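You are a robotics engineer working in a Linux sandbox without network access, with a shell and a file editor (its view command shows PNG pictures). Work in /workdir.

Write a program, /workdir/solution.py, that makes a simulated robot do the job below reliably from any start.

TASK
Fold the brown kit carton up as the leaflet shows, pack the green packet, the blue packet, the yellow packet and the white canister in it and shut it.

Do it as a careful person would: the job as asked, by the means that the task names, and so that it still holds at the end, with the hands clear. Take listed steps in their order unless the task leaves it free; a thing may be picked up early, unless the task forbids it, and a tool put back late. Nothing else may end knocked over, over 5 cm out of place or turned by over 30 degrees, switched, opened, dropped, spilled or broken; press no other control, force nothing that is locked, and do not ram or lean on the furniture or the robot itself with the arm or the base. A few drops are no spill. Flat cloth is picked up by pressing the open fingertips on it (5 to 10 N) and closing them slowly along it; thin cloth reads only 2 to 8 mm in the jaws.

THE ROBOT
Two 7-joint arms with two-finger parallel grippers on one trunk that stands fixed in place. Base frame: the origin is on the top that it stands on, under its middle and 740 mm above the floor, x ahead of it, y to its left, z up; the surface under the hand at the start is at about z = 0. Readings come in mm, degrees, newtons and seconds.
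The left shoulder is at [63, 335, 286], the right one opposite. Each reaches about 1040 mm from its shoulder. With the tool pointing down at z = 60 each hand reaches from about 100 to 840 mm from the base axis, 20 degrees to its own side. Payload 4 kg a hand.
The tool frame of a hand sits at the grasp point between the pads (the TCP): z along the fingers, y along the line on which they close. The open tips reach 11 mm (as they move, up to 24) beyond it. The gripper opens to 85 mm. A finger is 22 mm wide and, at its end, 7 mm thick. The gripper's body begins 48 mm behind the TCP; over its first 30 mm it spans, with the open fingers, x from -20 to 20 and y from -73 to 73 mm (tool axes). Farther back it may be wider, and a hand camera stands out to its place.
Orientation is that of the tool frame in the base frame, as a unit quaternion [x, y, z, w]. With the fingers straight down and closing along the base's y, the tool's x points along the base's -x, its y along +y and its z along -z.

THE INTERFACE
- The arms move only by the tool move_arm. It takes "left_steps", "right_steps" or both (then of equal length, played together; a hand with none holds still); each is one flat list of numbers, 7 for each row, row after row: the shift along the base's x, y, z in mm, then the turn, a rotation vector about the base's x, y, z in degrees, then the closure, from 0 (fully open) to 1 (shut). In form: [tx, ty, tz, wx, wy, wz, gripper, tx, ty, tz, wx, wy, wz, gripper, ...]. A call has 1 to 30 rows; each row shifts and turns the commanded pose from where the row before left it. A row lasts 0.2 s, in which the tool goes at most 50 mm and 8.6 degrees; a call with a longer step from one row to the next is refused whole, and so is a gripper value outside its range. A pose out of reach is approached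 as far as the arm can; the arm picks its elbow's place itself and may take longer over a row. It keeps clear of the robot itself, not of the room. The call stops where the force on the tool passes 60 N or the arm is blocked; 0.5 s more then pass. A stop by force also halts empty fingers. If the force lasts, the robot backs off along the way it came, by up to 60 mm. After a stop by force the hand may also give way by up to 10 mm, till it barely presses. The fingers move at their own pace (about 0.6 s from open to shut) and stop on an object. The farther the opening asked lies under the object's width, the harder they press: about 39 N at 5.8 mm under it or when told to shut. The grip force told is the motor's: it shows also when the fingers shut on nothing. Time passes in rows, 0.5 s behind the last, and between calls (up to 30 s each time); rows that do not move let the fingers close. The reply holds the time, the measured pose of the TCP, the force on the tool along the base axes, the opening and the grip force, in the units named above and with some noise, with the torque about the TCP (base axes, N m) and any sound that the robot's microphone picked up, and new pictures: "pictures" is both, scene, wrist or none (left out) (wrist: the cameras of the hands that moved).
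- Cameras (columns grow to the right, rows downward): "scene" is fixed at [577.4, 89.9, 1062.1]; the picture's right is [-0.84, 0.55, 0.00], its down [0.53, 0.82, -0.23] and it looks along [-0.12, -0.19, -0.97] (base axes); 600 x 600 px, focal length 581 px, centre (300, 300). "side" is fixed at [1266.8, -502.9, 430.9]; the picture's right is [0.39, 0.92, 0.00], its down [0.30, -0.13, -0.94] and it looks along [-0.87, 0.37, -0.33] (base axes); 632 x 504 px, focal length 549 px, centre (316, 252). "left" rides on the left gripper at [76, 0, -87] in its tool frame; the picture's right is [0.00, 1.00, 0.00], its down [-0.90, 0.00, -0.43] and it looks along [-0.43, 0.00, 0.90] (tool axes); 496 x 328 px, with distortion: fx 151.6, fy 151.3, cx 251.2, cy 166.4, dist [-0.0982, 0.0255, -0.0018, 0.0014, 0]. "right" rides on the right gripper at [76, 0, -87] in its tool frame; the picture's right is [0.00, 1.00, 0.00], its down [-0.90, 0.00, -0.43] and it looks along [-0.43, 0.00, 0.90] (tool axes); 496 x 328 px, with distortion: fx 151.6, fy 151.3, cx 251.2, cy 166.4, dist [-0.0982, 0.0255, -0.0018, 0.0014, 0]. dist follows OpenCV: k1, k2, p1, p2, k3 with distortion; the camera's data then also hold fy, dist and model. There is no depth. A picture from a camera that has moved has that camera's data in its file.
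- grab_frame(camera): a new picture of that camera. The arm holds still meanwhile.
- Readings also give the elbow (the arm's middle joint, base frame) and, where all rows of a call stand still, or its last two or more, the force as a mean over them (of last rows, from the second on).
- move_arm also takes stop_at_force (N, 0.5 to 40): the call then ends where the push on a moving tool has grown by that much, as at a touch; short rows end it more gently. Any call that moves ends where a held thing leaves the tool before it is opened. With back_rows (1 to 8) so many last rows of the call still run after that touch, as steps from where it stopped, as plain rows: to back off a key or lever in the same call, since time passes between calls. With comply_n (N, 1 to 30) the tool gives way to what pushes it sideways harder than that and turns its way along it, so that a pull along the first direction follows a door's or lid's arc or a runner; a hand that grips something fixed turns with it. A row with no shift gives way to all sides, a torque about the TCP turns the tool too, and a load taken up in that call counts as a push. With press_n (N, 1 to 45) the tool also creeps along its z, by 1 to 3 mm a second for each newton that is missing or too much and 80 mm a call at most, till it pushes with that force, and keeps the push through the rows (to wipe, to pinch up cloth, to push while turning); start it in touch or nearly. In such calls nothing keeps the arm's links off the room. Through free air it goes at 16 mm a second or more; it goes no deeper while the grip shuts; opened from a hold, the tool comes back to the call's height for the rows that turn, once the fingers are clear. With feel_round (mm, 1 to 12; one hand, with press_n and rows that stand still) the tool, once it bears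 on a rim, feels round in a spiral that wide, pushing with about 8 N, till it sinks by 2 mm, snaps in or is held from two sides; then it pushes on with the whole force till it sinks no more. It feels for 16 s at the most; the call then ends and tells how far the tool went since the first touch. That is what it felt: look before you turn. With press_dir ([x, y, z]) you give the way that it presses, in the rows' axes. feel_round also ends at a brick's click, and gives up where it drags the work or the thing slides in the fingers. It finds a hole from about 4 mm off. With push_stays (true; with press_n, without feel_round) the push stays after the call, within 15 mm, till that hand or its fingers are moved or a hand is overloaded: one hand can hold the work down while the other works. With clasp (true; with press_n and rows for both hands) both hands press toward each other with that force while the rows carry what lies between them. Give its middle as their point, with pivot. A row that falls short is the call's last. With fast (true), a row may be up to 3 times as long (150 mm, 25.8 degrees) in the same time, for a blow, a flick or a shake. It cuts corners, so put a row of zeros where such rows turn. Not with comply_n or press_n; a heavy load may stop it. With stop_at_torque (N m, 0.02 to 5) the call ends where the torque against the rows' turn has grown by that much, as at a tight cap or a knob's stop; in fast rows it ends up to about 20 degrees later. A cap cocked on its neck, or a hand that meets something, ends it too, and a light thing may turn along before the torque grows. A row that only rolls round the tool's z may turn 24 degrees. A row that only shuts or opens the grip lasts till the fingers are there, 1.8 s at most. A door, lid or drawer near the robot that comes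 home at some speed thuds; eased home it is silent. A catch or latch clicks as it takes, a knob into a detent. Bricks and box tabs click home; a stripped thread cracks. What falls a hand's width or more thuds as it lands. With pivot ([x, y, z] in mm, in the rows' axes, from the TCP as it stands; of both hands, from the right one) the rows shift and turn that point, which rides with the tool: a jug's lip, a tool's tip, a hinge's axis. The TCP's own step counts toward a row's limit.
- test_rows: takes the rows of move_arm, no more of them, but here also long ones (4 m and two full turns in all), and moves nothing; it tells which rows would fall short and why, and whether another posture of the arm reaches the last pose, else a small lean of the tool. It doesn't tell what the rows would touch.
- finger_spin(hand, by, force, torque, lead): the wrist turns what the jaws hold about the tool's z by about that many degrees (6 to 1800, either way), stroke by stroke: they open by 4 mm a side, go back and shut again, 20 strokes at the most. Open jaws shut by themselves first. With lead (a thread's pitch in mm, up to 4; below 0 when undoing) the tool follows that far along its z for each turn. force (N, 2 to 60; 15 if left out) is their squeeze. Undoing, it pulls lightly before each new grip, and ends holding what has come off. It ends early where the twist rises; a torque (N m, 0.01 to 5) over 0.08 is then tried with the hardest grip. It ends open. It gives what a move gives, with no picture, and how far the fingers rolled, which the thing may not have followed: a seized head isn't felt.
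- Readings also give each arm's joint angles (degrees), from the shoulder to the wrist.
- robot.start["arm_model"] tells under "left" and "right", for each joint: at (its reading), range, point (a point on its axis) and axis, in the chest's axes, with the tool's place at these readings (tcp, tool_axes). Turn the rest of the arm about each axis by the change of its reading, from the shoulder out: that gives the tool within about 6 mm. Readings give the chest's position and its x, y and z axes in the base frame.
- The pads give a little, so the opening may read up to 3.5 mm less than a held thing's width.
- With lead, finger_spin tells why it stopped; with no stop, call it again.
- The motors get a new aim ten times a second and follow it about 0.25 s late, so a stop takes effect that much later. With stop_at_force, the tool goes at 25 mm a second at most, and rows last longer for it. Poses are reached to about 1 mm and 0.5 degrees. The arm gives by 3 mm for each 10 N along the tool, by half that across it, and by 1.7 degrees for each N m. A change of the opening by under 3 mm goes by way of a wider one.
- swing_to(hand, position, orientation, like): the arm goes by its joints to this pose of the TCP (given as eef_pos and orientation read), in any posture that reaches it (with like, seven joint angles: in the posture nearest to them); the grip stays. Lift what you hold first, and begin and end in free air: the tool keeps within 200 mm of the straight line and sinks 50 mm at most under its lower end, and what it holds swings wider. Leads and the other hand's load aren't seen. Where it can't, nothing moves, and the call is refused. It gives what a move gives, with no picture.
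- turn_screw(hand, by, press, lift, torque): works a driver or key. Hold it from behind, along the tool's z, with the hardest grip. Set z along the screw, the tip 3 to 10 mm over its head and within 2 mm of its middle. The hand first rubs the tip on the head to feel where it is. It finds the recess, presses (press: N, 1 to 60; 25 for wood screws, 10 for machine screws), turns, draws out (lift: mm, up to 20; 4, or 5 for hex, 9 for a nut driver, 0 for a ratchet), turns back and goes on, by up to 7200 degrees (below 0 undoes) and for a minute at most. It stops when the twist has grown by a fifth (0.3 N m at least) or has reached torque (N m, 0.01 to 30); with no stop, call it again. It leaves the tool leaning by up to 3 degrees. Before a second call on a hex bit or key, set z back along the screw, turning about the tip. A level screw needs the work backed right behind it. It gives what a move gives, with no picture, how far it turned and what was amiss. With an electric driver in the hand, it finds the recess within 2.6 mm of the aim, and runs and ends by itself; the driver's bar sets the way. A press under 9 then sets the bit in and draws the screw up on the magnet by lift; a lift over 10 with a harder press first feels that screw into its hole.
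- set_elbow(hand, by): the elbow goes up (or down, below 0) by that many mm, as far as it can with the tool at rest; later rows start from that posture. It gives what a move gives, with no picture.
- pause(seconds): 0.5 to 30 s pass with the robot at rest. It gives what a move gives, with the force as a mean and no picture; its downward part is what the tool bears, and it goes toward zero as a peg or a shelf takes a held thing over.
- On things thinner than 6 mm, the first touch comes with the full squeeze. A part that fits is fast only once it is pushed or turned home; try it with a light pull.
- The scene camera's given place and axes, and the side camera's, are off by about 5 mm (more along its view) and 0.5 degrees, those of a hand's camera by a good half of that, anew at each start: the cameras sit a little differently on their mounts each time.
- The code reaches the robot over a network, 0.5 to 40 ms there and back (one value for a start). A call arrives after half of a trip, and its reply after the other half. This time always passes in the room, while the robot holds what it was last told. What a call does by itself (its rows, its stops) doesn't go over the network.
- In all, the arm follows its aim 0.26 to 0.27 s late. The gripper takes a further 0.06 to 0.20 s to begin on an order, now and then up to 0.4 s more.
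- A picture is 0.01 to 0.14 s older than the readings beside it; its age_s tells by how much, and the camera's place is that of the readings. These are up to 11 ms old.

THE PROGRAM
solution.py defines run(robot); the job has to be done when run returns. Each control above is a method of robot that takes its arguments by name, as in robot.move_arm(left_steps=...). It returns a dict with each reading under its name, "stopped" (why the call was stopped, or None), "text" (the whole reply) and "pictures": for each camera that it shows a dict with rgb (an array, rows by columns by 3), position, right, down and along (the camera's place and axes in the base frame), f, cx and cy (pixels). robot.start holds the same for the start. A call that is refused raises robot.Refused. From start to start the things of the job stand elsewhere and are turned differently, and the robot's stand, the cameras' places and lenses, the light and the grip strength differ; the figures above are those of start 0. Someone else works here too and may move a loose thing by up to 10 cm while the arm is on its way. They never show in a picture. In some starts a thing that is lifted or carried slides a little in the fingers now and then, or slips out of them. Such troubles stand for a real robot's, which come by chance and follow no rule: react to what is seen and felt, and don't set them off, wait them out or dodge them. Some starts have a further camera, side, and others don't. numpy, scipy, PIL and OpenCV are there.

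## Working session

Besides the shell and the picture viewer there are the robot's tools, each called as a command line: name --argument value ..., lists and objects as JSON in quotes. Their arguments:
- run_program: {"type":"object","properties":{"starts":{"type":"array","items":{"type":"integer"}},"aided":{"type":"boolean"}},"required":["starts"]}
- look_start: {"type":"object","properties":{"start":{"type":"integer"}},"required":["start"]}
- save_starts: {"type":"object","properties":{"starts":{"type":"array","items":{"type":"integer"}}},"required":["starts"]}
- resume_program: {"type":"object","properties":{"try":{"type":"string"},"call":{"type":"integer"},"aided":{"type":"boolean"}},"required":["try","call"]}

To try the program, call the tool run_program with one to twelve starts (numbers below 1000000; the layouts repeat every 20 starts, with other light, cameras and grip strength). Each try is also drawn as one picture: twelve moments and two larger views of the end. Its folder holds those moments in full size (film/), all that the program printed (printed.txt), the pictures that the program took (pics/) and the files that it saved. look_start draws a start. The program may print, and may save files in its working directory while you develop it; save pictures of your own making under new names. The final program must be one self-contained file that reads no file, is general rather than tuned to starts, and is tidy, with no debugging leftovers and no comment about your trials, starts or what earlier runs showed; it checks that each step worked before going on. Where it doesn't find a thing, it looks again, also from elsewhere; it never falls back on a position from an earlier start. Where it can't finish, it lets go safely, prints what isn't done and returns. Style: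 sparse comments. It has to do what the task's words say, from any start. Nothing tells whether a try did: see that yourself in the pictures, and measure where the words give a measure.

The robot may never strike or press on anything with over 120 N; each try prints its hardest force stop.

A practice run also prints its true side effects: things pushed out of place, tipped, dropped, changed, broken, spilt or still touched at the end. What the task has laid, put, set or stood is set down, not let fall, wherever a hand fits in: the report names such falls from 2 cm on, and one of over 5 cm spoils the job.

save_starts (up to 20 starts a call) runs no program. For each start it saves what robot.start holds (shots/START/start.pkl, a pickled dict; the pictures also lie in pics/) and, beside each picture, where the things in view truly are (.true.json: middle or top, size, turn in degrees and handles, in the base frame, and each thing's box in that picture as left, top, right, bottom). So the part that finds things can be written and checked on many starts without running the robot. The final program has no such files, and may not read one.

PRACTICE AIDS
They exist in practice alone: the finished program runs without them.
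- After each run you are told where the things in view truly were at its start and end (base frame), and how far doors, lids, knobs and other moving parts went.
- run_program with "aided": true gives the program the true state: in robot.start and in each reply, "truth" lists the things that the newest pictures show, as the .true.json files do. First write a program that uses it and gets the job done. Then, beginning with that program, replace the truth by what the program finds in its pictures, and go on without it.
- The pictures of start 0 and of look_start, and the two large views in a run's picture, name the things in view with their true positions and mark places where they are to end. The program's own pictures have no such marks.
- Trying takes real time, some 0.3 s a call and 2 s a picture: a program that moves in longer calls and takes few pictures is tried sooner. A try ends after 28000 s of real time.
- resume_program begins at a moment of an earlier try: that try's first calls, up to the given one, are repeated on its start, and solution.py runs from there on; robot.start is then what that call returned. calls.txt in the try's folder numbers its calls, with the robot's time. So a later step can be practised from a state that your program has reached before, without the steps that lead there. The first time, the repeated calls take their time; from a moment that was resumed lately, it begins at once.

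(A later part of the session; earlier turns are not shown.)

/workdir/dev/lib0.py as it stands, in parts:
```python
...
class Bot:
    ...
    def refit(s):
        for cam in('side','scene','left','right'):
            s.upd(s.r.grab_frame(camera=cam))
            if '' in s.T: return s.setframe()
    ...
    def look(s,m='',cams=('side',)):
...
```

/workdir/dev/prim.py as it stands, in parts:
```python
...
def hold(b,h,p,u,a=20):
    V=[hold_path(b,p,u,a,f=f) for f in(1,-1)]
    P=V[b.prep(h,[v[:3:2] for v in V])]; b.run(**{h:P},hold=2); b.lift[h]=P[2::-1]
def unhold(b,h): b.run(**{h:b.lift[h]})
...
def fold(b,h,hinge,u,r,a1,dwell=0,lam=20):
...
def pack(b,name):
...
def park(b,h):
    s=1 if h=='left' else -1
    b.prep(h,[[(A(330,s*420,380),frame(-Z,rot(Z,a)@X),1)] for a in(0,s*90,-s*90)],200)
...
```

```bash
cd /workdir && ls && ls dev && cat dev/lib0.py && cat dev/prim.py
```

```text
dev
pics
runs
shots
solution.py
start0
tmp
build.py
e1.py
e2.py
e3.py
e4.py
e5.py
e6.py
kin.py
lib0.py
prim.py
viz.py
import numpy as np, cv2, pickle, re
from scipy.spatial.transform import Rotation as Rot
np.set_printoptions(precision=1,suppress=True,linewidth=200)
def A(*v): return np.array(v[0] if len(v)==1 else v,float)
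def unit(v):
    v=np.asarray(v,float); return v/np.linalg.norm(v)
def frame(z,x):
    z=unit(z); x=np.asarray(x,float); x=unit(x-z*(x@z)); return np.column_stack([x,np.cross(z,x),z])
def rot(ax,deg): return Rot.from_rotvec(unit(ax)*np.radians(deg)).as_matrix()
def sd(a): return np.sin(np.radians(a))
def cd(a): return np.cos(np.radians(a))
X,Y,Z=np.eye(3)
def reach(g):
    y=37-42.7*g; return 11+np.sqrt(57.5**2-y*y)-44
class Bot:
    def __init__(s,robot):
        s.r=robot; s.last=robot.start; s.g={h:(0. if s.last[h+'_grip_width']>80 else 1.) for h in('left','right')}
        s.C=np.eye(3); s.o=np.zeros(3); s.cmd={h:s.pose(h) for h in s.g}; s.T={}; s.seen={}; s.lift={}; s.stops=0
        s.upd(robot.start); s.hist=[]; st=robot.start
        if RESUME:
            st=RESUME['start']; k=min(RESUME['hist'],key=lambda k:abs(k['t']-robot.start['time_s']))
            s.cmd,s.g,s.C,s.o=k['cmd'],k['g'],k['C'],k['o']; print('resumed',k['t'],robot.start['time_s'])
            s.hist=[x for x in RESUME['hist'] if x['t']<=k['t']]
        s.st={k:st[k] for k in('arm_model','chest position')}; s.arm={h:Arm(st,h) for h in s.g}
    def note(s):
        s.hist.append(dict(t=s.last['time_s'],cmd=dict(s.cmd),g=dict(s.g),C=s.C,o=s.o)); pickle.dump(dict(start=s.st,hist=s.hist),open('state.pkl','wb'))
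    def pause(s,t): s.last=s.r.pause(seconds=t); s.note()
    def swing(s,h,path):
        sc,m,q=s.arm[h].best(path); p,R,g=path[0]
        s.last=s.r.swing_to(hand=h,position=[float(x) for x in p],orientation=[float(x) for x in Rot.from_matrix(R).as_quat()],like=[float(x) for x in np.degrees(q)])
        s.cmd[h]=(p,R); s.note(); print(f"{s.last['time_s']:.1f} swing",h,'margin %.0f'%m,np.degrees(q).round(),s.last['stopped'] or '')
    def prep(s,h,variants,z=150):
        p,R=s.cmd[h]
        if p[2]<z: s.run(**{h:[(A(p[0],p[1],z+24),R,s.g[h])]})
        q0=np.radians(s.last[h+'_joint angles']); found=[]
        for i,path in enumerate(variants):
            p,R,g=path[0]; path=[(A(p[0],p[1],max(p[2],z+24)),R,g)]+path
            for q in s.arm[h].postures(*path[0][:2]):
                qs=s.arm[h].follow(q,path)
                if qs:
                    m=min(s.arm[h].margin(x) for x in qs)
                    found.append((min(m,28)-.12*abs(np.degrees(q[2]))-np.degrees(np.abs(q-q0).max())/60,m,q,i,path[0]))
        sc,m,q,i,(p,R,g)=max(found,key=lambda f:f[0])
        s.last=s.r.swing_to(hand=h,position=[float(x) for x in p],orientation=[float(x) for x in Rot.from_matrix(R).as_quat()],like=[float(x) for x in np.degrees(q)])
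        s.cmd[h]=(p,R); s.note()
        if m<20 or s.last['stopped']: print(f"{s.last['time_s']:.1f} swing",h,i,'margin %.0f'%m,np.degrees(q).round(),s.last['stopped'] or '')
        return i
    def upd(s,r):
        s.T={t['name'].replace('brown kit carton','').strip():t for t in r.get('truth',[])}
    def setframe(s):
        t=s.T['']; s.o=A(t['centre'])*[1,1,0]; s.C=rot(Z,t['yaw']-90)
    def refit(s):
        for cam in('side','scene','left','right'):
            s.upd(s.r.grab_frame(camera=cam))
            if '' in s.T: return s.setframe()
    def pose(s,h):
        return A(s.last[h+'_eef_pos']), Rot.from_quat(s.last[h+'_orientation']).as_matrix()
    def sync(s,h): s.cmd[h]=s.pose(h)
    def tip(s,h):
        p,R=s.pose(h); return s.C.T@(p+R[:,2]*24-s.o)
    def F(s,h): return s.C.T@A(s.last[h+'_force'])
    def W(s,p,R,g=1,off=None):
        R=s.C@R; off=A(0,0,24) if off is None else A(off)
        return (s.o+s.C@A(p)-R@off,R,g)
    def run(s,left=None,right=None,step=45,hold=1,**k):
        ws={h:w for h,w in(('left',left),('right',right)) if w}
        N=max(len(w) for w in ws.values()); aims={h:[] for h in ws}; cur={h:s.cmd[h] for h in ws}
        for i in range(N):
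            seg={}; n=1
            for h,w in ws.items():
                p,R,g=w[min(i,len(w)-1)]; p0,R0=cur[h]
                d=p-p0; v=Rot.from_matrix(R@R0.T).as_rotvec()
                n=max(n,int(np.ceil(np.linalg.norm(d)/step)),int(np.ceil(np.degrees(np.linalg.norm(v))/8.0)))
                seg[h]=(p0,R0,d,v,g); cur[h]=(p,R)
            for h,(p0,R0,d,v,g) in seg.items(): aims[h]+=[(p0+d*j/n,Rot.from_rotvec(v*j/n).as_matrix()@R0,g) for j in range(1,n+1)]
        for h in ws: aims[h]+=[aims[h][-1]]*hold
        n=len(aims[h])
        for i in range(0,n,30):
            rows={h:[] for h in ws}; before=dict(s.cmd)
            for h in ws:
                for p,R,g in aims[h][i:i+30]:
                    p0,R0=s.cmd[h]; rows[h]+=[*(p-p0),*np.degrees(Rot.from_matrix(R@R0.T).as_rotvec()),g]; s.cmd[h]=(p,R); s.g[h]=g
            s.last=s.r.move_arm(**{h+'_steps':[float(x) for x in rows[h]] for h in ws},**k)
            extra=[l for l in s.last['text'].split('\n') if l and not l.startswith(('time_s','left_','right_','chest','left joints','right joints','truth','stopped in','stops so'))]
            if extra: print('  !',str(extra)[:200])
            if s.last['stopped'] or any('out of reach' in l for l in extra):
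                print('  STOP',str(s.last['stopped'])[:60])
                for h in s.g: s.sync(h)
                if 'held thing' in str(s.last['stopped']):
                    j=max(0,i+int(re.search(r'row (\d+)',s.last['stopped']).group(1))-3)
                    return s.run(**{h:aims[h][j:] if h in ws else [(*before[h],s.g[h])] for h in s.g},step=step,**k)
                s.stops+=1; break
        s.note(); return s.last
    def log(s,m='',hs='lr'):
        print(f"{s.last['time_s']:.0f} {m}",*[f"{h[0]}:{s.tip(h)} F{s.F(h).round()}"+(f" w{s.last[h+'_grip_width']}" if s.last[h+'_grip_width']>.5 else '') for h in s.g if h[0] in hs])
    def look(s,m='',cams=('side',)):
        T={}
        for cam in cams:
            r=s.r.grab_frame(camera=cam); s.upd(r); T.update(s.T)
        s.T=T
        ab=lambda n:''.join(w[0] for w in n.split()) if ' ' in n else n
        c=T.get('')
        print(f"LOOK {m}",*(((s.C.T@(A(c['centre'])-s.o)).round(),c['yaw'],c['tilt']) if c else ()),' '.join(f"{ab(n)}={t['now']:.0f}" for n,t in sorted(T.items()) if 'now' in t and abs(t['now']-s.seen.get(n,0))>1.5)); s.seen.update({n:t['now'] for n,t in T.items() if 'now' in t and abs(t['now']-s.seen.get(n,0))>1.5})
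G=1; T=3.1; HZ=1.6
def lean(u,a,x=None):
    u=unit(u); return frame(-Z*cd(a)-u*sd(a),u if x is None else x)
def gfor(gap): return 1-gap/85.
def hold_path(b,p,u,a=20,depth=17,f=1):
    R=lean(u,a,u*f); p=A(p[0],p[1],0); return [b.W(p+Z*z,R,G,[11*f,0,24]) for z in(100,100,14,8,*np.linspace(T,T-depth,7))]
def hold(b,h,p,u,a=20):
    V=[hold_path(b,p,u,a,f=f) for f in(1,-1)]
    P=V[b.prep(h,[v[:3:2] for v in V])]; b.run(**{h:P},hold=2); b.lift[h]=P[2::-1]
def unhold(b,h): b.run(**{h:b.lift[h]})
def edge(b,hinge,u,f=1):
    return lambda d,z,lam=0:b.W(A(hinge[0],hinge[1],0)+u*d+Z*z,lean(u,lam,u*f),G,[-11*f,0,24])
def load(b,h,E,u,r,force):
    d=r-force/1.6+2
    b.run(**{h:[E(r+10,12),E(r+10,3),E(r+9,-1),E(r+6,-1),E(r,-1),E(d,-1)]},hold=2)
    for _ in range(4):
        f=b.F(h)@u
        if abs(f-force)<1.8: break
        d-=np.clip((force-f)/1.6,-6,6); b.run(**{h:[E(d,-1)]},hold=2)
    return r-d
def crack(b,h,E,u,r,rise,force,shrink=0):
    b.run(**{h:[E(r+10,70)]})
    for _ in range(3):
        pre=load(b,h,E,u,r,force)
        b.run(**{h:[E(np.sqrt(r*r-z*z)-pre-shrink*(z/rise)**2,z) for z in np.linspace(0,rise,7)[1:]]},hold=2); b.log('up %.1f'%pre,h[0]); f=b.F(h)@u
        b.run(**{h:[E(r+8,rise)]})
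        if f>3: break
    return pre-force/1.6
def ramp_path(E,r,a1,pre=8,lam=20,r1=None):
    p=[E(r+10,12),E(r+10,3),E(r+6,-.5),E(r,-.5),E(r-pre,-.5),E(r-pre,-.5)]
    for a in np.arange(0,a1+.1,3 if r>80 else 5)[1:]:
        z=r*sd(a); l=min(lam,.8*np.degrees(np.arcsin(min(1,z/22))))
        rr=r-pre-(0 if r1 is None else max(0,(a-25)/(a1-25))*(r-pre-r1))
        p.append(E(rr*cd(a),rr*sd(a)-.5,l))
    return p
def fold(b,h,hinge,u,r,a1,dwell=0,lam=20):
    b.refit(); rr=r-14 if r>45 else r-10
    def path(E): return ramp_path(E,r,60,6,lam,rr)+[E(rr*cd(a)+1.5*sd(a),HZ+rr*sd(a)-1.5*cd(a),lam*np.clip((160-a)/60,0,1)) for a in np.linspace(70,a1,9)]
    V=[edge(b,hinge,u,f) for f in(1,-1)]
    E=V[b.prep(h,[path(E)[::4] for E in V])]
    crack(b,h,E,u,r,r*.46,15); b.refit()
    b.run(**{h:path(E)},hold=2); b.log('fold',h[0]); b.look()
    if dwell: b.pause(dwell)
    b.run(**{h:[E(-5,35),E(10,60),E(15,90)]},step=15)
def ear_path(b,sx,sy,f,gap=48,end=23,z0=11):
    R=frame(-Z,X*f); g=gfor(gap)
    def c(a,z=z0):
        e=A(cd(a)*sx,-sd(a)*sy,0); m=A(-sd(a)*sx,-cd(a)*sy,0)
        corner=A(sx*68.3,sy*92.5,z)+(44 if a>0 else 38)*e-1.5*m
        return b.W(corner+sx*11*X+sy*(gap/2+7*np.clip((100-a)/20,0,1))*Y,R,g)
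    k=lambda gp,z=z0:b.W(A(sx*41,sy*(93-gp/2),z),R,gfor(gp))
    return [c(-40,80)]*2+[c(-40)]*2+[c(a) for a in np.linspace(-20,130,16)]+[k(38)]*2+[k(end)]*3,[k(38)]*3+[k(38,80)]
def ears(b,h,sy):
    for sx in(1,-1):
        b.refit(); V=[ear_path(b,sx,sy,f) for f in(1,-1)]
        P,Q=V[b.prep(h,[v[0][::4] for v in V],100)]; b.run(**{h:P}); b.pause(3); b.log('ear',h[0]); b.look(); b.run(**{h:Q}); assert not b.stops
def sides_ears(b):
    hold(b,'right',(0,-45),-Y)
    fold(b,'left',(0,91.5),Y,49.2,149,10)
    hold(b,'left',(0,45),Y); unhold(b,'right')
    fold(b,'right',(0,-91.5),-Y,49.2,149,10); b.look('',('side','scene'))
    ears(b,'right',-1)
    hold(b,'right',(0,-45),-Y); unhold(b,'left')
    ears(b,'left',1)
    unhold(b,'right')
    b.look('',('side','scene'))
def front(b,h='left',o='right'):
    b.refit(); E=edge(b,(71.5,0),X); r=103.5
    Q=ramp_path(E,r,60,r1=85,lam=25)
    Q2=[E(85*cd(a),HZ+85*sd(a),25) for a in np.arange(65,96,5)]
    Q3=[E(-3-35*sd(be)+1.5*cd(be),50.8+35*cd(be)+1.5*sd(be),25*min(1,(130-be)/60)) for be in np.arange(15,91,15)]
    b.prep(h,[Q[::4]+Q3[::2]]); hold(b,o,(-25,0),-X,25)
    crack(b,h,E,X,r,50,11,shrink=3); b.refit()
    b.run(**{h:Q+Q2}); b.log('95','l'); b.look()
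    b.run(**{h:Q3[:3]}); b.log('be45','l'); b.look()
    b.run(**{h:Q3[3:]}); b.log('be90','l'); b.look()
    for z in(40,30):
        b.run(**{h:[E(-44,z,0)]},step=4); b.log('dn','l'); b.look()
    b.pause(5)
    b.run(**{h:[E(-38,55),E(0,90),E(30,120)]},step=15); b.look('rel',('side','scene'))
def lock(b,h='left'):
    b.refit()
    def K(gap,lam,zA,xA,f):
        R=lean(X,lam,Y*f); t=A(cd(lam),0,-sd(lam))
        return b.W(A(xA,0,zA)+t*gap/2,R,gfor(gap))
    f=(1,-1)[b.prep(h,[[K(55,20,90,75,f),K(55,20,55,38,f),K(20,0,20,60,f)] for f in(1,-1)])]
    b.run(**{h:[K(55,20,90,80,f)]*2}); b.run(**{h:[K(55,20,70,72,f),K(55,20,56,38,f)]},step=8); b.log('K','l'); b.look()
    for gap,lam,z in((55,20,50),(40,20,48),(40,20,40),(34,14,30),(28,8,24),(22,3,19),(16,0,17)):
        b.run(**{h:[K(gap,lam,z,max(37,73.5-gap*cd(lam)),f)]},step=4,hold=2); b.log((gap,lam,z),'l'); b.look()
    p,R,g=K(10,0,17,63.3,f)
    b.run(**{h:[(p,R,1)]},hold=4); b.log('shut'); b.look()
    b.run(**{h:[(p,R,.6)]},hold=3); b.run(**{h:[(p+Z*110,R,.6)]}); b.look('rel',('side','left','scene'))
ITEMS={'green packet':(38,(-30,29)),'blue packet':(38,(-30,-29)),'yellow packet':(30,(25,29)),'white canister':(30,(25,-29))}
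def find(b,name):
    for cam in('side','scene','left','right'):
        for t in b.r.grab_frame(camera=cam)['truth']:
            if t['name']==name: return t
def pack(b,name):
    w,(x,y)=ITEMS[name]; b.refit(); t=find(b,name); p=A(t['centre'])*[1,1,0]
    h='left' if p[1]>-60 else 'right'
    def V(f1,f2):
        R=frame(-Z,rot(Z,t['yaw'])@X*f1); R2=frame(-Z,X*f2)
        return [(p+Z*(z+23),R,gfor(w+22)) for z in(120,120,30,3)],[b.W(A(x,y,z),R2,1,[0,0,23]) for z in(120,120,20,10,6)]
    Vs=[V(f1,f2) for f1 in(1,-1) for f2 in(1,-1)]
    Vs=[v for v in Vs if np.trace(v[0][0][1].T@v[1][0][1])>-.5]
    P,Q=Vs[b.prep(h,[[v[0][0],v[0][-1],v[1][0],v[1][-1]] for v in Vs])]
    b.run(**{h:P}); b.run(**{h:[(*P[-1][:2],1)]},hold=4); wd=b.last[h+'_grip_width']
    b.run(**{h:[(*P[0][:2],1)]*2+Q},hold=2); b.log('set %.1f'%wd,h[0])
    b.run(**{h:[(*Q[-1][:2],gfor(w+9))]},hold=2); b.run(**{h:[(*Q[0][:2],gfor(w+9))]})
def park(b,h):
    s=1 if h=='left' else -1
    b.prep(h,[[(A(330,s*420,380),frame(-Z,rot(Z,a)@X),1)] for a in(0,s*90,-s*90)],200)
def carry(b,h,o,yaw):
    b.refit(); o0,C0=b.o,b.C; y0=np.degrees(np.arctan2(C0[1,0],C0[0,0])); d=(yaw-y0+180)%360-180
    def V(f):
        R=frame(-Z,Y*f); out=[b.W(A(68,0,z),R,gfor(40)) for z in(100,100,50,26)]
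        for t in np.linspace(0,1,12):
            b.o=o0+(A(*o,0)-o0)*t; b.C=rot(Z,y0+d*t); out.append(b.W(A(68,0,26.5),R,1))
        b.o,b.C=o0,C0; return out
    Vs=[V(1),V(-1)]; P=Vs[b.prep(h,[v[::3] for v in Vs])]
    b.run(**{h:P[:4]}); b.run(**{h:P[4:5]},hold=4); b.run(**{h:P[5:]},hold=2); p,R,g=P[-1]
    b.run(**{h:[(p,R,.6)]},hold=3); b.run(**{h:[(p+Z*100,R,.6)]}); b.refit(); b.look('carried')
```

```bash
cd /workdir && cat dev/kin.py dev/e4.py dev/e6.py dev/build.py tmp/zs.py dev/viz.py; ls runs 2>/dev/null | tail; ls -d */ 
```

```text
def axis_rot(a, t):
    x, y, z = a
    c, s = np.cos(t), np.sin(t)
    k = 1 - c
    return np.array([[c + x * x * k, x * y * k - z * s, x * z * k + y * s],
                     [x * y * k + z * s, c + y * y * k, y * z * k - x * s],
                     [x * z * k - y * s, y * z * k + x * s, c + z * z * k]])


def rotvec(R):
    v = np.array([R[2, 1] - R[1, 2], R[0, 2] - R[2, 0], R[1, 0] - R[0, 1]]) / 2
    s, c = np.linalg.norm(v), (np.trace(R) - 1) / 2
    if s < 1e-6:
        return v if c > 0 else Rot.from_matrix(R).as_rotvec()
    return v / s * np.arctan2(s, c)


class Arm:
    def __init__(self, start, hand):
        m = start['arm_model'][hand]
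        chest = A(start['chest position'])
        self.at = np.radians(m['at'])
        self.lo, self.hi = np.radians(m['range']).T
        self.points = A(m['point']) + chest
        self.axes = A([unit(a) for a in m['axis']])
        self.tcp = A(m['tcp']) + chest
        self.tool = Rot.from_matrix(A(m['tool_axes']).T).as_matrix()
        self.side = 1 if hand == 'left' else -1

    def fk(self, q):
        R, t = np.eye(3), np.zeros(3)
        pts, axes = np.empty((7, 3)), np.empty((7, 3))
        for i in range(7):
            pts[i], axes[i] = R @ self.points[i] + t, R @ self.axes[i]
            R = R @ axis_rot(self.axes[i], q[i] - self.at[i])
            t = pts[i] - R @ self.points[i]
        return R @ self.tcp + t, R @ self.tool, pts, axes

    def ik(self, p, R, q, fix=None):
        q = q.copy()
        for _ in range(40):
            pp, RR, pts, axes = self.fk(q)
            e = np.r_[(p - pp) / 300, rotvec(R @ RR.T)]
            err = np.linalg.norm(e)
            if err < 1e-3:
                return q
            J = np.vstack([np.cross(axes, pp - pts).T / 300, axes.T])
            if fix is not None:
                J[:, fix] = 0
            dq = J.T @ np.linalg.solve(J @ J.T + 1e-3 * np.eye(6), e)
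            q += dq * min(1, 0.5 / np.abs(dq).max())
        return None

    def postures(self, p, R, swivels=(0, -25, 25, -50, 50, -75, 75)):
        w = p - 310 * R[:, 2] - self.points[1]
        az = np.arctan2(w[1], w[0])
        for sw in np.radians(swivels):
            q = A(-self.side * az + sw * 0.6, 0.5, sw, 1.6, 0, 1.1, 0)
            Rq = self.fk(q)[1]
            q[6] = self.side * np.arctan2(Rq[:, 1] @ R[:, 0], Rq[:, 0] @ R[:, 0])
            q = self.ik(p, R, q, fix=2)
            if q is not None:
                yield (q + np.pi) % (2 * np.pi) - np.pi

    def margin(self, q):
        return np.degrees(np.minimum(q - self.lo, self.hi - q).min())

    def follow(self, q, path):
        out = []
        for p, R, *_ in path:
            q = self.ik(p, R, q)
            if q is None:
                return None
            out.append(q)
        return out

    def best(self, path):
        found = []
        for q in self.postures(*path[0][:2]):
            qs = self.follow(q, path)
            if qs:
                m = min(self.margin(x) for x in qs)
                found.append((min(m, 25) - 0.1 * abs(np.degrees(q[2])), m, q))
        return max(found, key=lambda f: f[0]) if found else None
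def run(robot):
    b=Bot(robot)
    if not RESUME: b.setframe(); sides_ears(b)
    front(b); lock(b)
def run(robot):
    b=Bot(robot); b.refit(); b.run(right=hold_path(b,(-25,0),-X,25)[2::-1]); park(b,'left'); park(b,'right')
    for n in ITEMS:
        pack(b,n); park(b,'left'); park(b,'right')
    carry(b,'left',(290,110),135); park(b,'left'); b.look('',('scene',))
import sys,base64
src=''.join(open('dev/'+f+'.py').read()+'\n' for f in('lib0','kin','prim',sys.argv[1]))
import glob
res="RESUME=None\n"
if len(sys.argv)>2:
    d=glob.glob(f'runs/{int(sys.argv[2]):03d}_*')[0]
    res="import base64\nRESUME=pickle.loads(base64.b64decode(%r))\n"%base64.b64encode(open(d+'/state.pkl','rb').read())
open('solution.py','w').write(src+res)
import sys,glob,cv2,json,numpy as np
sys.path[:0]=['tmp','dev']; from mont import mont; import viz
def zs(run,cam,P,half,sel,cols=3,px=400):
    fs=sorted(glob.glob(f'runs/{run:03d}*/pics/*_{cam}.png')); fs=[fs[i] for i in sel] if not isinstance(sel,slice) else fs[sel]
    ims=[]
    for f in fs:
        p=viz.load(f); u,v=viz.proj(p,P); im=cv2.getRectSubPix(cv2.imread(f),(2*half,int(1.5*half)),(float(u),float(v)))
        ims.append(cv2.resize(im,(px,int(px*.75)),interpolation=cv2.INTER_CUBIC))
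    mont(ims,'tmp/m.png',cols,1,[f.split('/')[-1] for f in fs])
import numpy as np, cv2, pickle, json
A=np.array
def proj(p,P):
    P=np.asarray(P,float); d=P-A(p['position']); z=d@A(p['along']); zz=np.maximum(z,1e-6)
    x=d@A(p['right'])/zz; y=d@A(p['down'])/zz
    ok=z>1
    if 'dist' in p:
        k1,k2,p1,p2,k3=p['dist']; r2=x*x+y*y; ok=ok&(r2<6); r2=np.minimum(r2,6); s=1+k1*r2+k2*r2*r2+k3*r2**3
        x,y=x*s+2*p1*x*y+p2*(r2+2*x*x), y*s+p1*(r2+2*y*y)+2*p2*x*y
    return np.stack([np.where(ok,p['f']*x+p['cx'],-1e4),np.where(ok,p.get('fy',p['f'])*y+p['cy'],-1e4)],-1)
def rect(p,o,ex,ey,xr,yr,s):
    X,Y=np.meshgrid(np.arange(xr[0],xr[1],1/s),np.arange(yr[1],yr[0],-1/s))
    uv=proj(p,A(o)+X[...,None]*A(ex)+Y[...,None]*A(ey)).astype(np.float32)
    return cv2.remap(np.ascontiguousarray(p['rgb'][...,::-1]),uv[...,0]-.5*0,uv[...,1],cv2.INTER_CUBIC)
def load(f):
    p=json.load(open(f.replace('.png','.json'))); p['rgb']=cv2.imread(f)[...,::-1]; return p
def grid(im,xr,yr,s,st=10):
    im=im.copy()
    for x in range(int(np.ceil(xr[0]/st)*st),xr[1],st):
        u=int((x-xr[0])*s)
        for y in range(int(np.ceil(yr[0]/st)*st),yr[1],st):
            v=int((yr[1]-y)*s); cv2.circle(im,(u,v),2 if x%50==0 and y%50==0 else 0,(255,0,0),-1)
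        if x%(2*st)==0: cv2.putText(im,str(x),(u-10,12),0,.35,(0,255,255),1)
    for y in range(int(np.ceil(yr[0]/st)*st),yr[1],st):
        if y%(2*st)==0: cv2.putText(im,str(y),(0,int((yr[1]-y)*s)+4),0,.35,(0,255,255),1)
    return im
017_start18
018_start18
019_start18
020_start18
021_start18
022_start18
023_start18
024_start18
025_start18
026_start18
dev/
pics/
runs/
shots/
start0/
tmp/
```

resume_program --try "026_start18" --call 132 --aided true

```text
start 18: the program ran to its end; ended at 370 s after 62 calls; force stops 0; side effects: none; picture: runs/027_start18/film.png
truly, at the start (base frame, mm): brown kit carton middle [407.0, -48.0, 2.0], turned 129.0 degrees; green packet middle [557.0, -217.0, 9.0], turned 176.0 degrees; brown kit carton inside top [405.0, -49.0, 3.0], turned 129.0 degrees; blue packet middle [603.0, -136.0, 9.0], turned -126.0 degrees; yellow packet middle [189.0, 29.0, 9.0], turned -33.0 degrees; white canister middle [191.0, 183.0, 9.0], turned 89.0 degrees; brown kit carton left back ear middle [405.0, -198.0, 2.0], turned to 0.0 degrees (shut 90.0, open 0.0); brown kit carton left side middle [480.0, -138.0, 2.0], turned to 0.0 degrees (shut 90.0, open 0.0); brown kit carton left lid wing middle [325.0, -249.0, 2.0], turned to 0.0 degrees (shut 90.0, open 0.0); brown kit carton right front ear middle [410.0, 104.0, 2.0], turned to -0.0 degrees (shut 90.0, open 0.0); brown kit carton left front ear middle [555.0, -77.0, 2.0], turned to -0.0 degrees (shut 90.0, open 0.0); brown kit carton back wall middle [332.0, -108.0, 2.0], turned to -0.0 degrees (shut 90.0, open 0.0); brown kit carton inner wall middle [525.0, 48.0, 2.0], turned to -0.0 degrees (shut 90.0, open 0.0); brown kit carton wall top middle [503.0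, 30.0, 2.0], turned to -0.0 degrees (shut 90.0, open 0.0); brown kit carton front wall middle [482.0, 13.0, 2.0], turned to -0.0 degrees (shut 90.0, open 0.0); brown kit carton right side middle [334.0, 43.0, 2.0], turned to 0.0 degrees (shut 90.0, open 0.0)
truly, at the end (base frame, mm): brown kit carton middle [289.0, 110.0, 2.0], turned -135.0 degrees; green packet middle [290.0, 68.0, 12.0], turned -45.0 degrees; brown kit carton inside top [291.0, 109.0, 3.0], turned -135.0 degrees; blue packet middle [487.0, 109.0, 9.0], turned -106.0 degrees; yellow packet middle [255.0, 105.0, 12.0], turned 135.0 degrees; white canister middle [191.0, 183.0, 9.0], turned 89.0 degrees; carton leaflet middle [439.0, -549.0, 133.0], turned 152.0 degrees; brown kit carton left front ear middle [286.0, 203.0, 27.0], turned to 89.6 degrees (shut 90.0, open 0.0); brown kit carton wall top middle [241.0, 159.0, 51.0], turned to 79.9 degrees (shut 90.0, open 0.0); brown kit carton left side middle [355.0, 174.0, 26.0], turned to 88.8 degrees (shut 90.0, open 0.0); brown kit carton front wall middle [239.0, 161.0, 26.0], turned to 89.5 degrees (shut 90.0, open 0.0); brown kit carton inner wall middle [244.0, 156.0, 28.0], turned to 99.1 degrees (shut 90.0, open 0.0)
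truly, parts that move: brown kit carton left back ear turns from 90 (shut) to 0 (open) degrees: 0 at the start, 0 to 88.6 on the way, 88.5 at the end; brown kit carton left side turns from 90 (shut) to 0 (open) degrees: 0 at the start, 0 to 90.1 on the way, 88.8 at the end; brown kit carton left lid wing turns from 90 (shut) to 0 (open) degrees: 0 at the start, 0 to 0 on the way, -0 at the end; brown kit carton right front ear turns from 90 (shut) to 0 (open) degrees: -0 at the start, -0 to 91.6 on the way, 89.6 at the end; brown kit carton left front ear turns from 90 (shut) to 0 (open) degrees: -0 at the start, -0 to 91.5 on the way, 89.6 at the end; brown kit carton back wall turns from 90 (shut) to 0 (open) degrees: -0 at the start, -0.1 to 0.2 on the way, 0 at the end; brown kit carton inner wall turns from 90 (shut) to 0 (open) degrees: -0 at the start, -0 to 110.2 on the way, 99.1 at the end; brown kit carton wall top turns from 90 (shut) to 0 (open) degrees: -0 at the start, -0 to 97.5 on the way, 79.9 at the end
resumed 246.6 246.6
271 set 38.0 r:[-30.6  29.8   5.7] F[0. 1. 0.] w38.0
294 set 40.7 r:[-28.4 -27.6   5.8] F[ 0. -0.  0.] w40.7
306.2 swing left 0 margin 16 [ 68.  13.   0. 120.   0.  47. -34.] 
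315 set 29.9 l:[23.  27.8  8.1] F[-1.  2.  8.] w29.9
328.7 swing left 0 margin -8 [  48.   -3.    0.  138.    0.   45. -137.] 
  ! ['left hand out of reach, approached as far as the arm can: row 4 (row 4: joint 4, 7 at its end (1 is at the shoulder); short by 46.0 mm and 0.0 degrees)']
  STOP None
  ! ['left hand out of reach, approached as far as the arm can: row 1 (row 1: joint 4, 7 at its end (1 is at the shoulder); short by 35.0 mm and 0.0 degrees)']
  STOP None
337 set 0.2 l:[ 22.9 -28.    2.8] F[-0.  1.  2.]
350.5 swing left 1 margin 3 [ 44.  25.   0. 100.   0.  54.   7.] 
LOOK carried [0. 0. 2.] -135.0 0 fw=90 iw=99 lbe=88 lfe=90 ls=89 rbe=87 rfe=90 rs=89 wt=80
LOOK  [0. 0. 2.] -135.0 0
```

View /workdir/runs/027_start18/film.png

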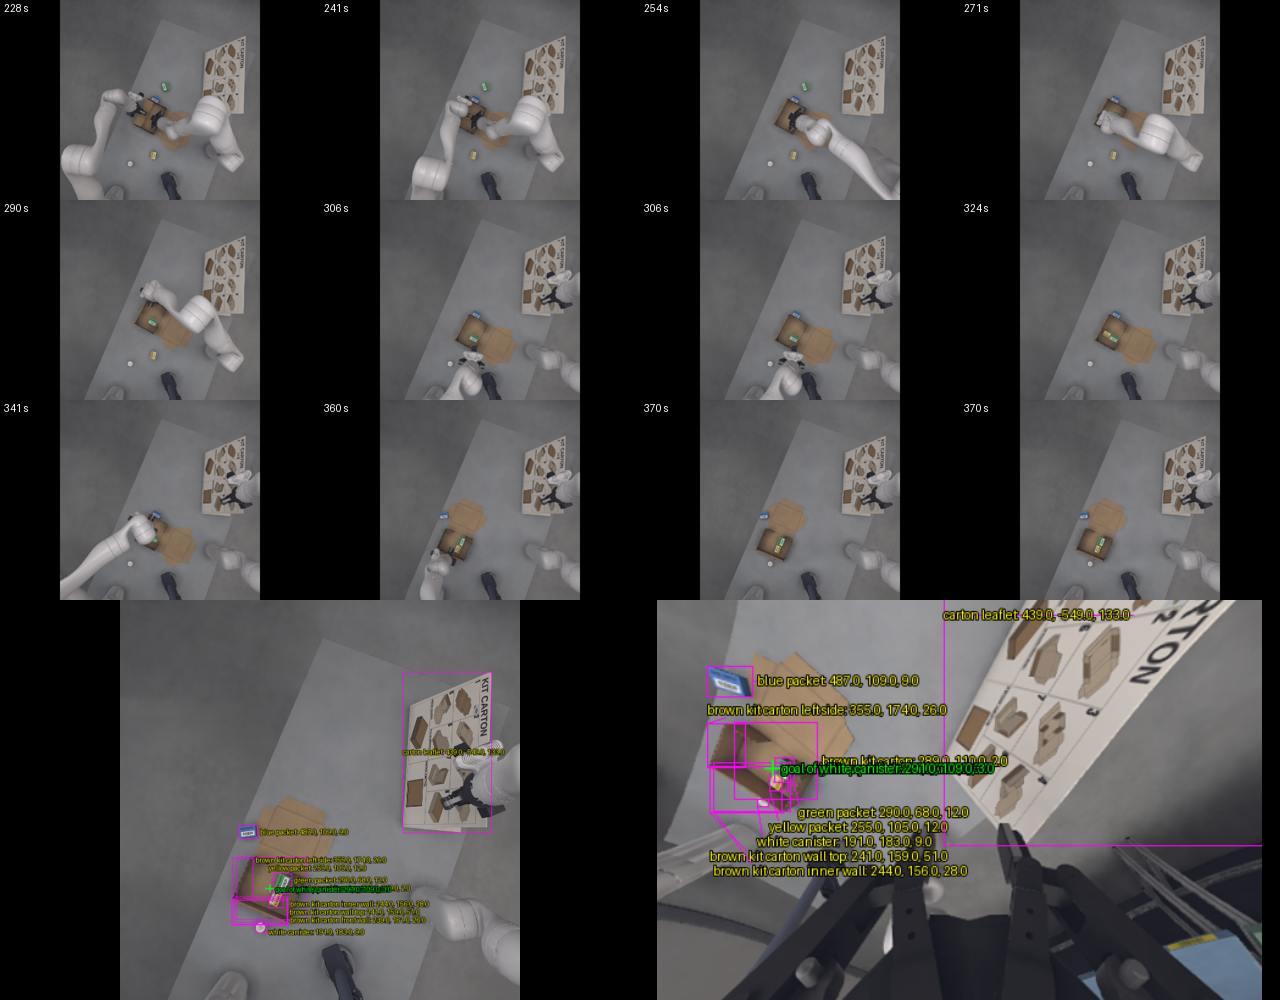

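```bash
cd /workdir && tail -5 runs/027_start18/calls.txt | cut -c1-200 && python3 - <<'E'
import re
s=open('dev/prim.py').read()
s=s.replace("def pack(b,name):","def pack(b,name,h=None):").replace("    h='left' if p[1]>-60 else 'right'\n","    h=h or ('left' if p[1]>-60 else 'right')\n")
open('dev/prim.py','w').write(s)
E
cat > dev/e7.py <<'E'
def run(robot):
    b=Bot(robot); b.refit()
    pack(b,'blue packet','left'); park(b,'left'); pack(b,'white canister','right'); b.refit()
    hold(b,'right',(-195,45),Y,10)
    fold(b,'left',(-203,-87),-Y,39.5,150,3)
    hold(b,'left',(-195,-45),-Y); unhold(b,'right')
    fold(b,'right',(-203,87),Y,39.5,150,3,lam=12); b.look('',('side','scene'))
    unhold(b,'left'); hold(b,'left',(-160,0),X)
    fold(b,'right',(-254,0),-X,40,172,10); b.look('',('side','scene'))
    unhold(b,'left'); b.look('',('side','scene'))
E
python3 dev/build.py e7 27
```

```text
190 363.0 s grab_frame
191 363.0 s grab_frame
192 364.2 s move_arm
193 369.5 s swing_to
194 369.5 s grab_frame
```

```bash
cd /workdir && ls runs | tail -3 && tail -12 solution.py | cut -c1-160
```

```text
025_start18
026_start18
027_start18
    b=Bot(robot); b.refit()
    pack(b,'blue packet','left'); park(b,'left'); pack(b,'white canister','right'); b.refit()
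    hold(b,'right',(-195,45),Y,10)
    fold(b,'left',(-203,-87),-Y,39.5,150,3)
    hold(b,'left',(-195,-45),-Y); unhold(b,'right')
    fold(b,'right',(-203,87),Y,39.5,150,3,lam=12); b.look('',('side','scene'))
    unhold(b,'left'); hold(b,'left',(-160,0),X)
    fold(b,'right',(-254,0),-X,40,172,10); b.look('',('side','scene'))
    unhold(b,'left'); b.look('',('side','scene'))

import base64
RESUME=pickle.loads(base64.b64decode(b'gASVVYkAAAAAAAB9lCiMBXN0YXJ0lH2UKIwJYXJtX21vZGVslH2UKIwEbGVmdJR9lCiMAmF0lF2UKEe/xwo9cKPXCkdAM6j1wo9cKUfAQ0o9cKPXCkdAVH4Ue
```

resume_program --try "027_start18" --call 193 --aided true

```text
start 18: the program ran to its end; ended at 558 s after 110 calls; force stops 3, the hardest at 67 N; side effects: none; picture: runs/028_start18/film.png
truly, at the start (base frame, mm): brown kit carton middle [407.0, -48.0, 2.0], turned 129.0 degrees; green packet middle [557.0, -217.0, 9.0], turned 176.0 degrees; brown kit carton inside top [405.0, -49.0, 3.0], turned 129.0 degrees; blue packet middle [603.0, -136.0, 9.0], turned -126.0 degrees; yellow packet middle [189.0, 29.0, 9.0], turned -33.0 degrees; white canister middle [191.0, 183.0, 9.0], turned 89.0 degrees; brown kit carton left back ear middle [405.0, -198.0, 2.0], turned to 0.0 degrees (shut 90.0, open 0.0); brown kit carton left side middle [480.0, -138.0, 2.0], turned to 0.0 degrees (shut 90.0, open 0.0); brown kit carton left lid wing middle [325.0, -249.0, 2.0], turned to 0.0 degrees (shut 90.0, open 0.0); brown kit carton right front ear middle [410.0, 104.0, 2.0], turned to -0.0 degrees (shut 90.0, open 0.0); brown kit carton left front ear middle [555.0, -77.0, 2.0], turned to -0.0 degrees (shut 90.0, open 0.0); brown kit carton back wall middle [332.0, -108.0, 2.0], turned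 to -0.0 degrees (shut 90.0, open 0.0); brown kit carton inner wall middle [525.0, 48.0, 2.0], turned to -0.0 degrees (shut 90.0, open 0.0); brown kit carton wall top middle [503.0, 30.0, 2.0], turned to -0.0 degrees (shut 90.0, open 0.0); brown kit carton front wall middle [482.0, 13.0, 2.0], turned to -0.0 degrees (shut 90.0, open 0.0); brown kit carton right side middle [334.0, 43.0, 2.0], turned to 0.0 degrees (shut 90.0, open 0.0)
truly, at the end (base frame, mm): brown kit carton middle [261.0, 151.0, 2.0], turned -127.0 degrees; green packet middle [268.0, 109.0, 12.0], turned -37.0 degrees; blue packet middle [302.0, 159.0, 12.0], turned 143.0 degrees; yellow packet middle [228.0, 141.0, 12.0], turned 143.0 degrees; white canister middle [259.0, 190.0, 12.0], turned 143.0 degrees; brown kit carton lid flap middle [480.0, -13.0, 2.0], turned to -0.0 degrees (shut 90.0, open 0.0); brown kit carton lid middle [411.0, 39.0, 2.0], turned to 0.0 degrees (shut 90.0, open 0.0); brown kit carton left lid wing middle [472.0, 114.0, 17.0], turned to 57.7 degrees (shut 90.0, open 0.0); brown kit carton right lid wing middle [350.0, -48.0, 2.0], turned to 0.0 degrees (shut 90.0, open 0.0); brown kit carton back wall middle [338.0, 93.0, 2.0], turned to -0.0 degrees (shut 90.0, open 0.0); brown kit carton right back ear middle [278.0, 58.0, 26.0], turned to 86.7 degrees (shut 90.0, open 0.0); brown kit carton left back ear middle [355.0, 161.0, 27.0], turned to 88.4 degrees (shut 90.0, open 0.0); brown kit carton right side middle [206.0, 77.0, 26.0], turned to 89.0 degrees (shut 90.0, open 0.0); brown kit carton left side middle [316.0, 225.0, 26.0], turned to 88.8 degrees (shut 90.0, open 0.0); brown kit carton inner wall middle [209.0, 190.0, 28.0], turned to 98.9 degrees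 (shut 90.0, open 0.0); brown kit carton wall top middle [206.0, 192.0, 51.0], turned to 80.2 degrees (shut 90.0, open 0.0)
truly, parts that move: brown kit carton left back ear turns from 90 (shut) to 0 (open) degrees: 0 at the start, 0 to 88.6 on the way, 88.4 at the end; brown kit carton left side turns from 90 (shut) to 0 (open) degrees: 0 at the start, 0 to 90 on the way, 88.8 at the end; brown kit carton left lid wing turns from 90 (shut) to 0 (open) degrees: 0 at the start, 0 to 104.3 on the way, 57.7 at the end; brown kit carton right front ear turns from 90 (shut) to 0 (open) degrees: -0 at the start, -0 to -0 on the way, -0 at the end; brown kit carton left front ear turns from 90 (shut) to 0 (open) degrees: -0 at the start, -0 to -0 on the way, -0 at the end; brown kit carton back wall turns from 90 (shut) to 0 (open) degrees: -0 at the start, -0.2 to 0.2 on the way, -0 at the end; brown kit carton inner wall turns from 90 (shut) to 0 (open) degrees: -0 at the start, -0 to 101.6 on the way, 98.9 at the end; brown kit carton wall top turns from 90 (shut) to 0 (open) degrees: -0 at the start, -0 to 80.2 on the way, 80.2 at the end
resumed 369.5 369.5
382 set 37.9 l:[-29.2 -31.1   8.7] F[ 1. -0.  9.] w37.9
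402 set 30.3 r:[ 25.8 -29.6   5.3] F[0. 1. 4.] w30.3
426 up 10.5 l:[-203.3 -133.6   17.7] F[ -2. -14.  -2.]
433 fold l:[-207.6  -89.1   34.3] F[  4. -27.  26.]
LOOK  [0. 0. 2.] -135.0 0 iw=99 lbe=88 llw=104 ls=89 rbe=87 rs=89
  STOP stopped in row 4 (left hand): the force on the tool passed i
  STOP stopped in row 5 (right hand): the force on the tool passed 
447.5 swing right 1 margin 8 [ 35.  14.   0. 118.   0.  48.  10.] 
458 up 31.4 r:[-203.9  102.9   18.2] F[ 0. -0.  1.]
468 up 31.4 r:[-203.9  102.8   17. ] F[-1. -0.  0.]
478 up 31.4 r:[-203.8  104.    17.5] F[0. 1. 0.]
485 fold r:[-204.5   75.    20.8] F[ 1. 10.  8.]
LOOK  [ 1. -2.  2.] -127.0 0 llw=58
LOOK  [ 1. -2.  2.] -127.0 0 wt=80
  STOP stopped in row 6 (right hand): the force on the tool passed 
519 up 31.4 r:[-268.6   -0.1   19. ] F[ 0. -1.  0.]
529 up 31.4 r:[-268.4   -0.5   19.4] F[-1. -0. -1.]
539 up 31.4 r:[-268.9    0.1   18.9] F[ 1. -0. -0.]
  ! ['right hand out of reach, approached as far as the arm can: row 26 (row 26: the arm would meet the other arm; short by 7.0 mm and 4.0 degrees)']
  STOP None
546 fold r:[-252.2   -0.2   24.6] F[-18.  -1.   4.]
LOOK  [10.  0.  2.] -127.0 0 
  ! ['right hand out of reach, approached as far as the arm can: row 1 (row 1: the arm would meet the other arm; short by 6.0 mm and 5.0 degrees)']
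  STOP None
LOOK  [10.  0.  2.] -127.0 0 
  ! ['left hand out of reach, approached as far as the arm can: row 1 (row 1: the arm would meet the other arm; short by 43.0 mm and 5.0 degrees)']
  STOP None
LOOK  [10.  0.  2.] -127.0 0
```

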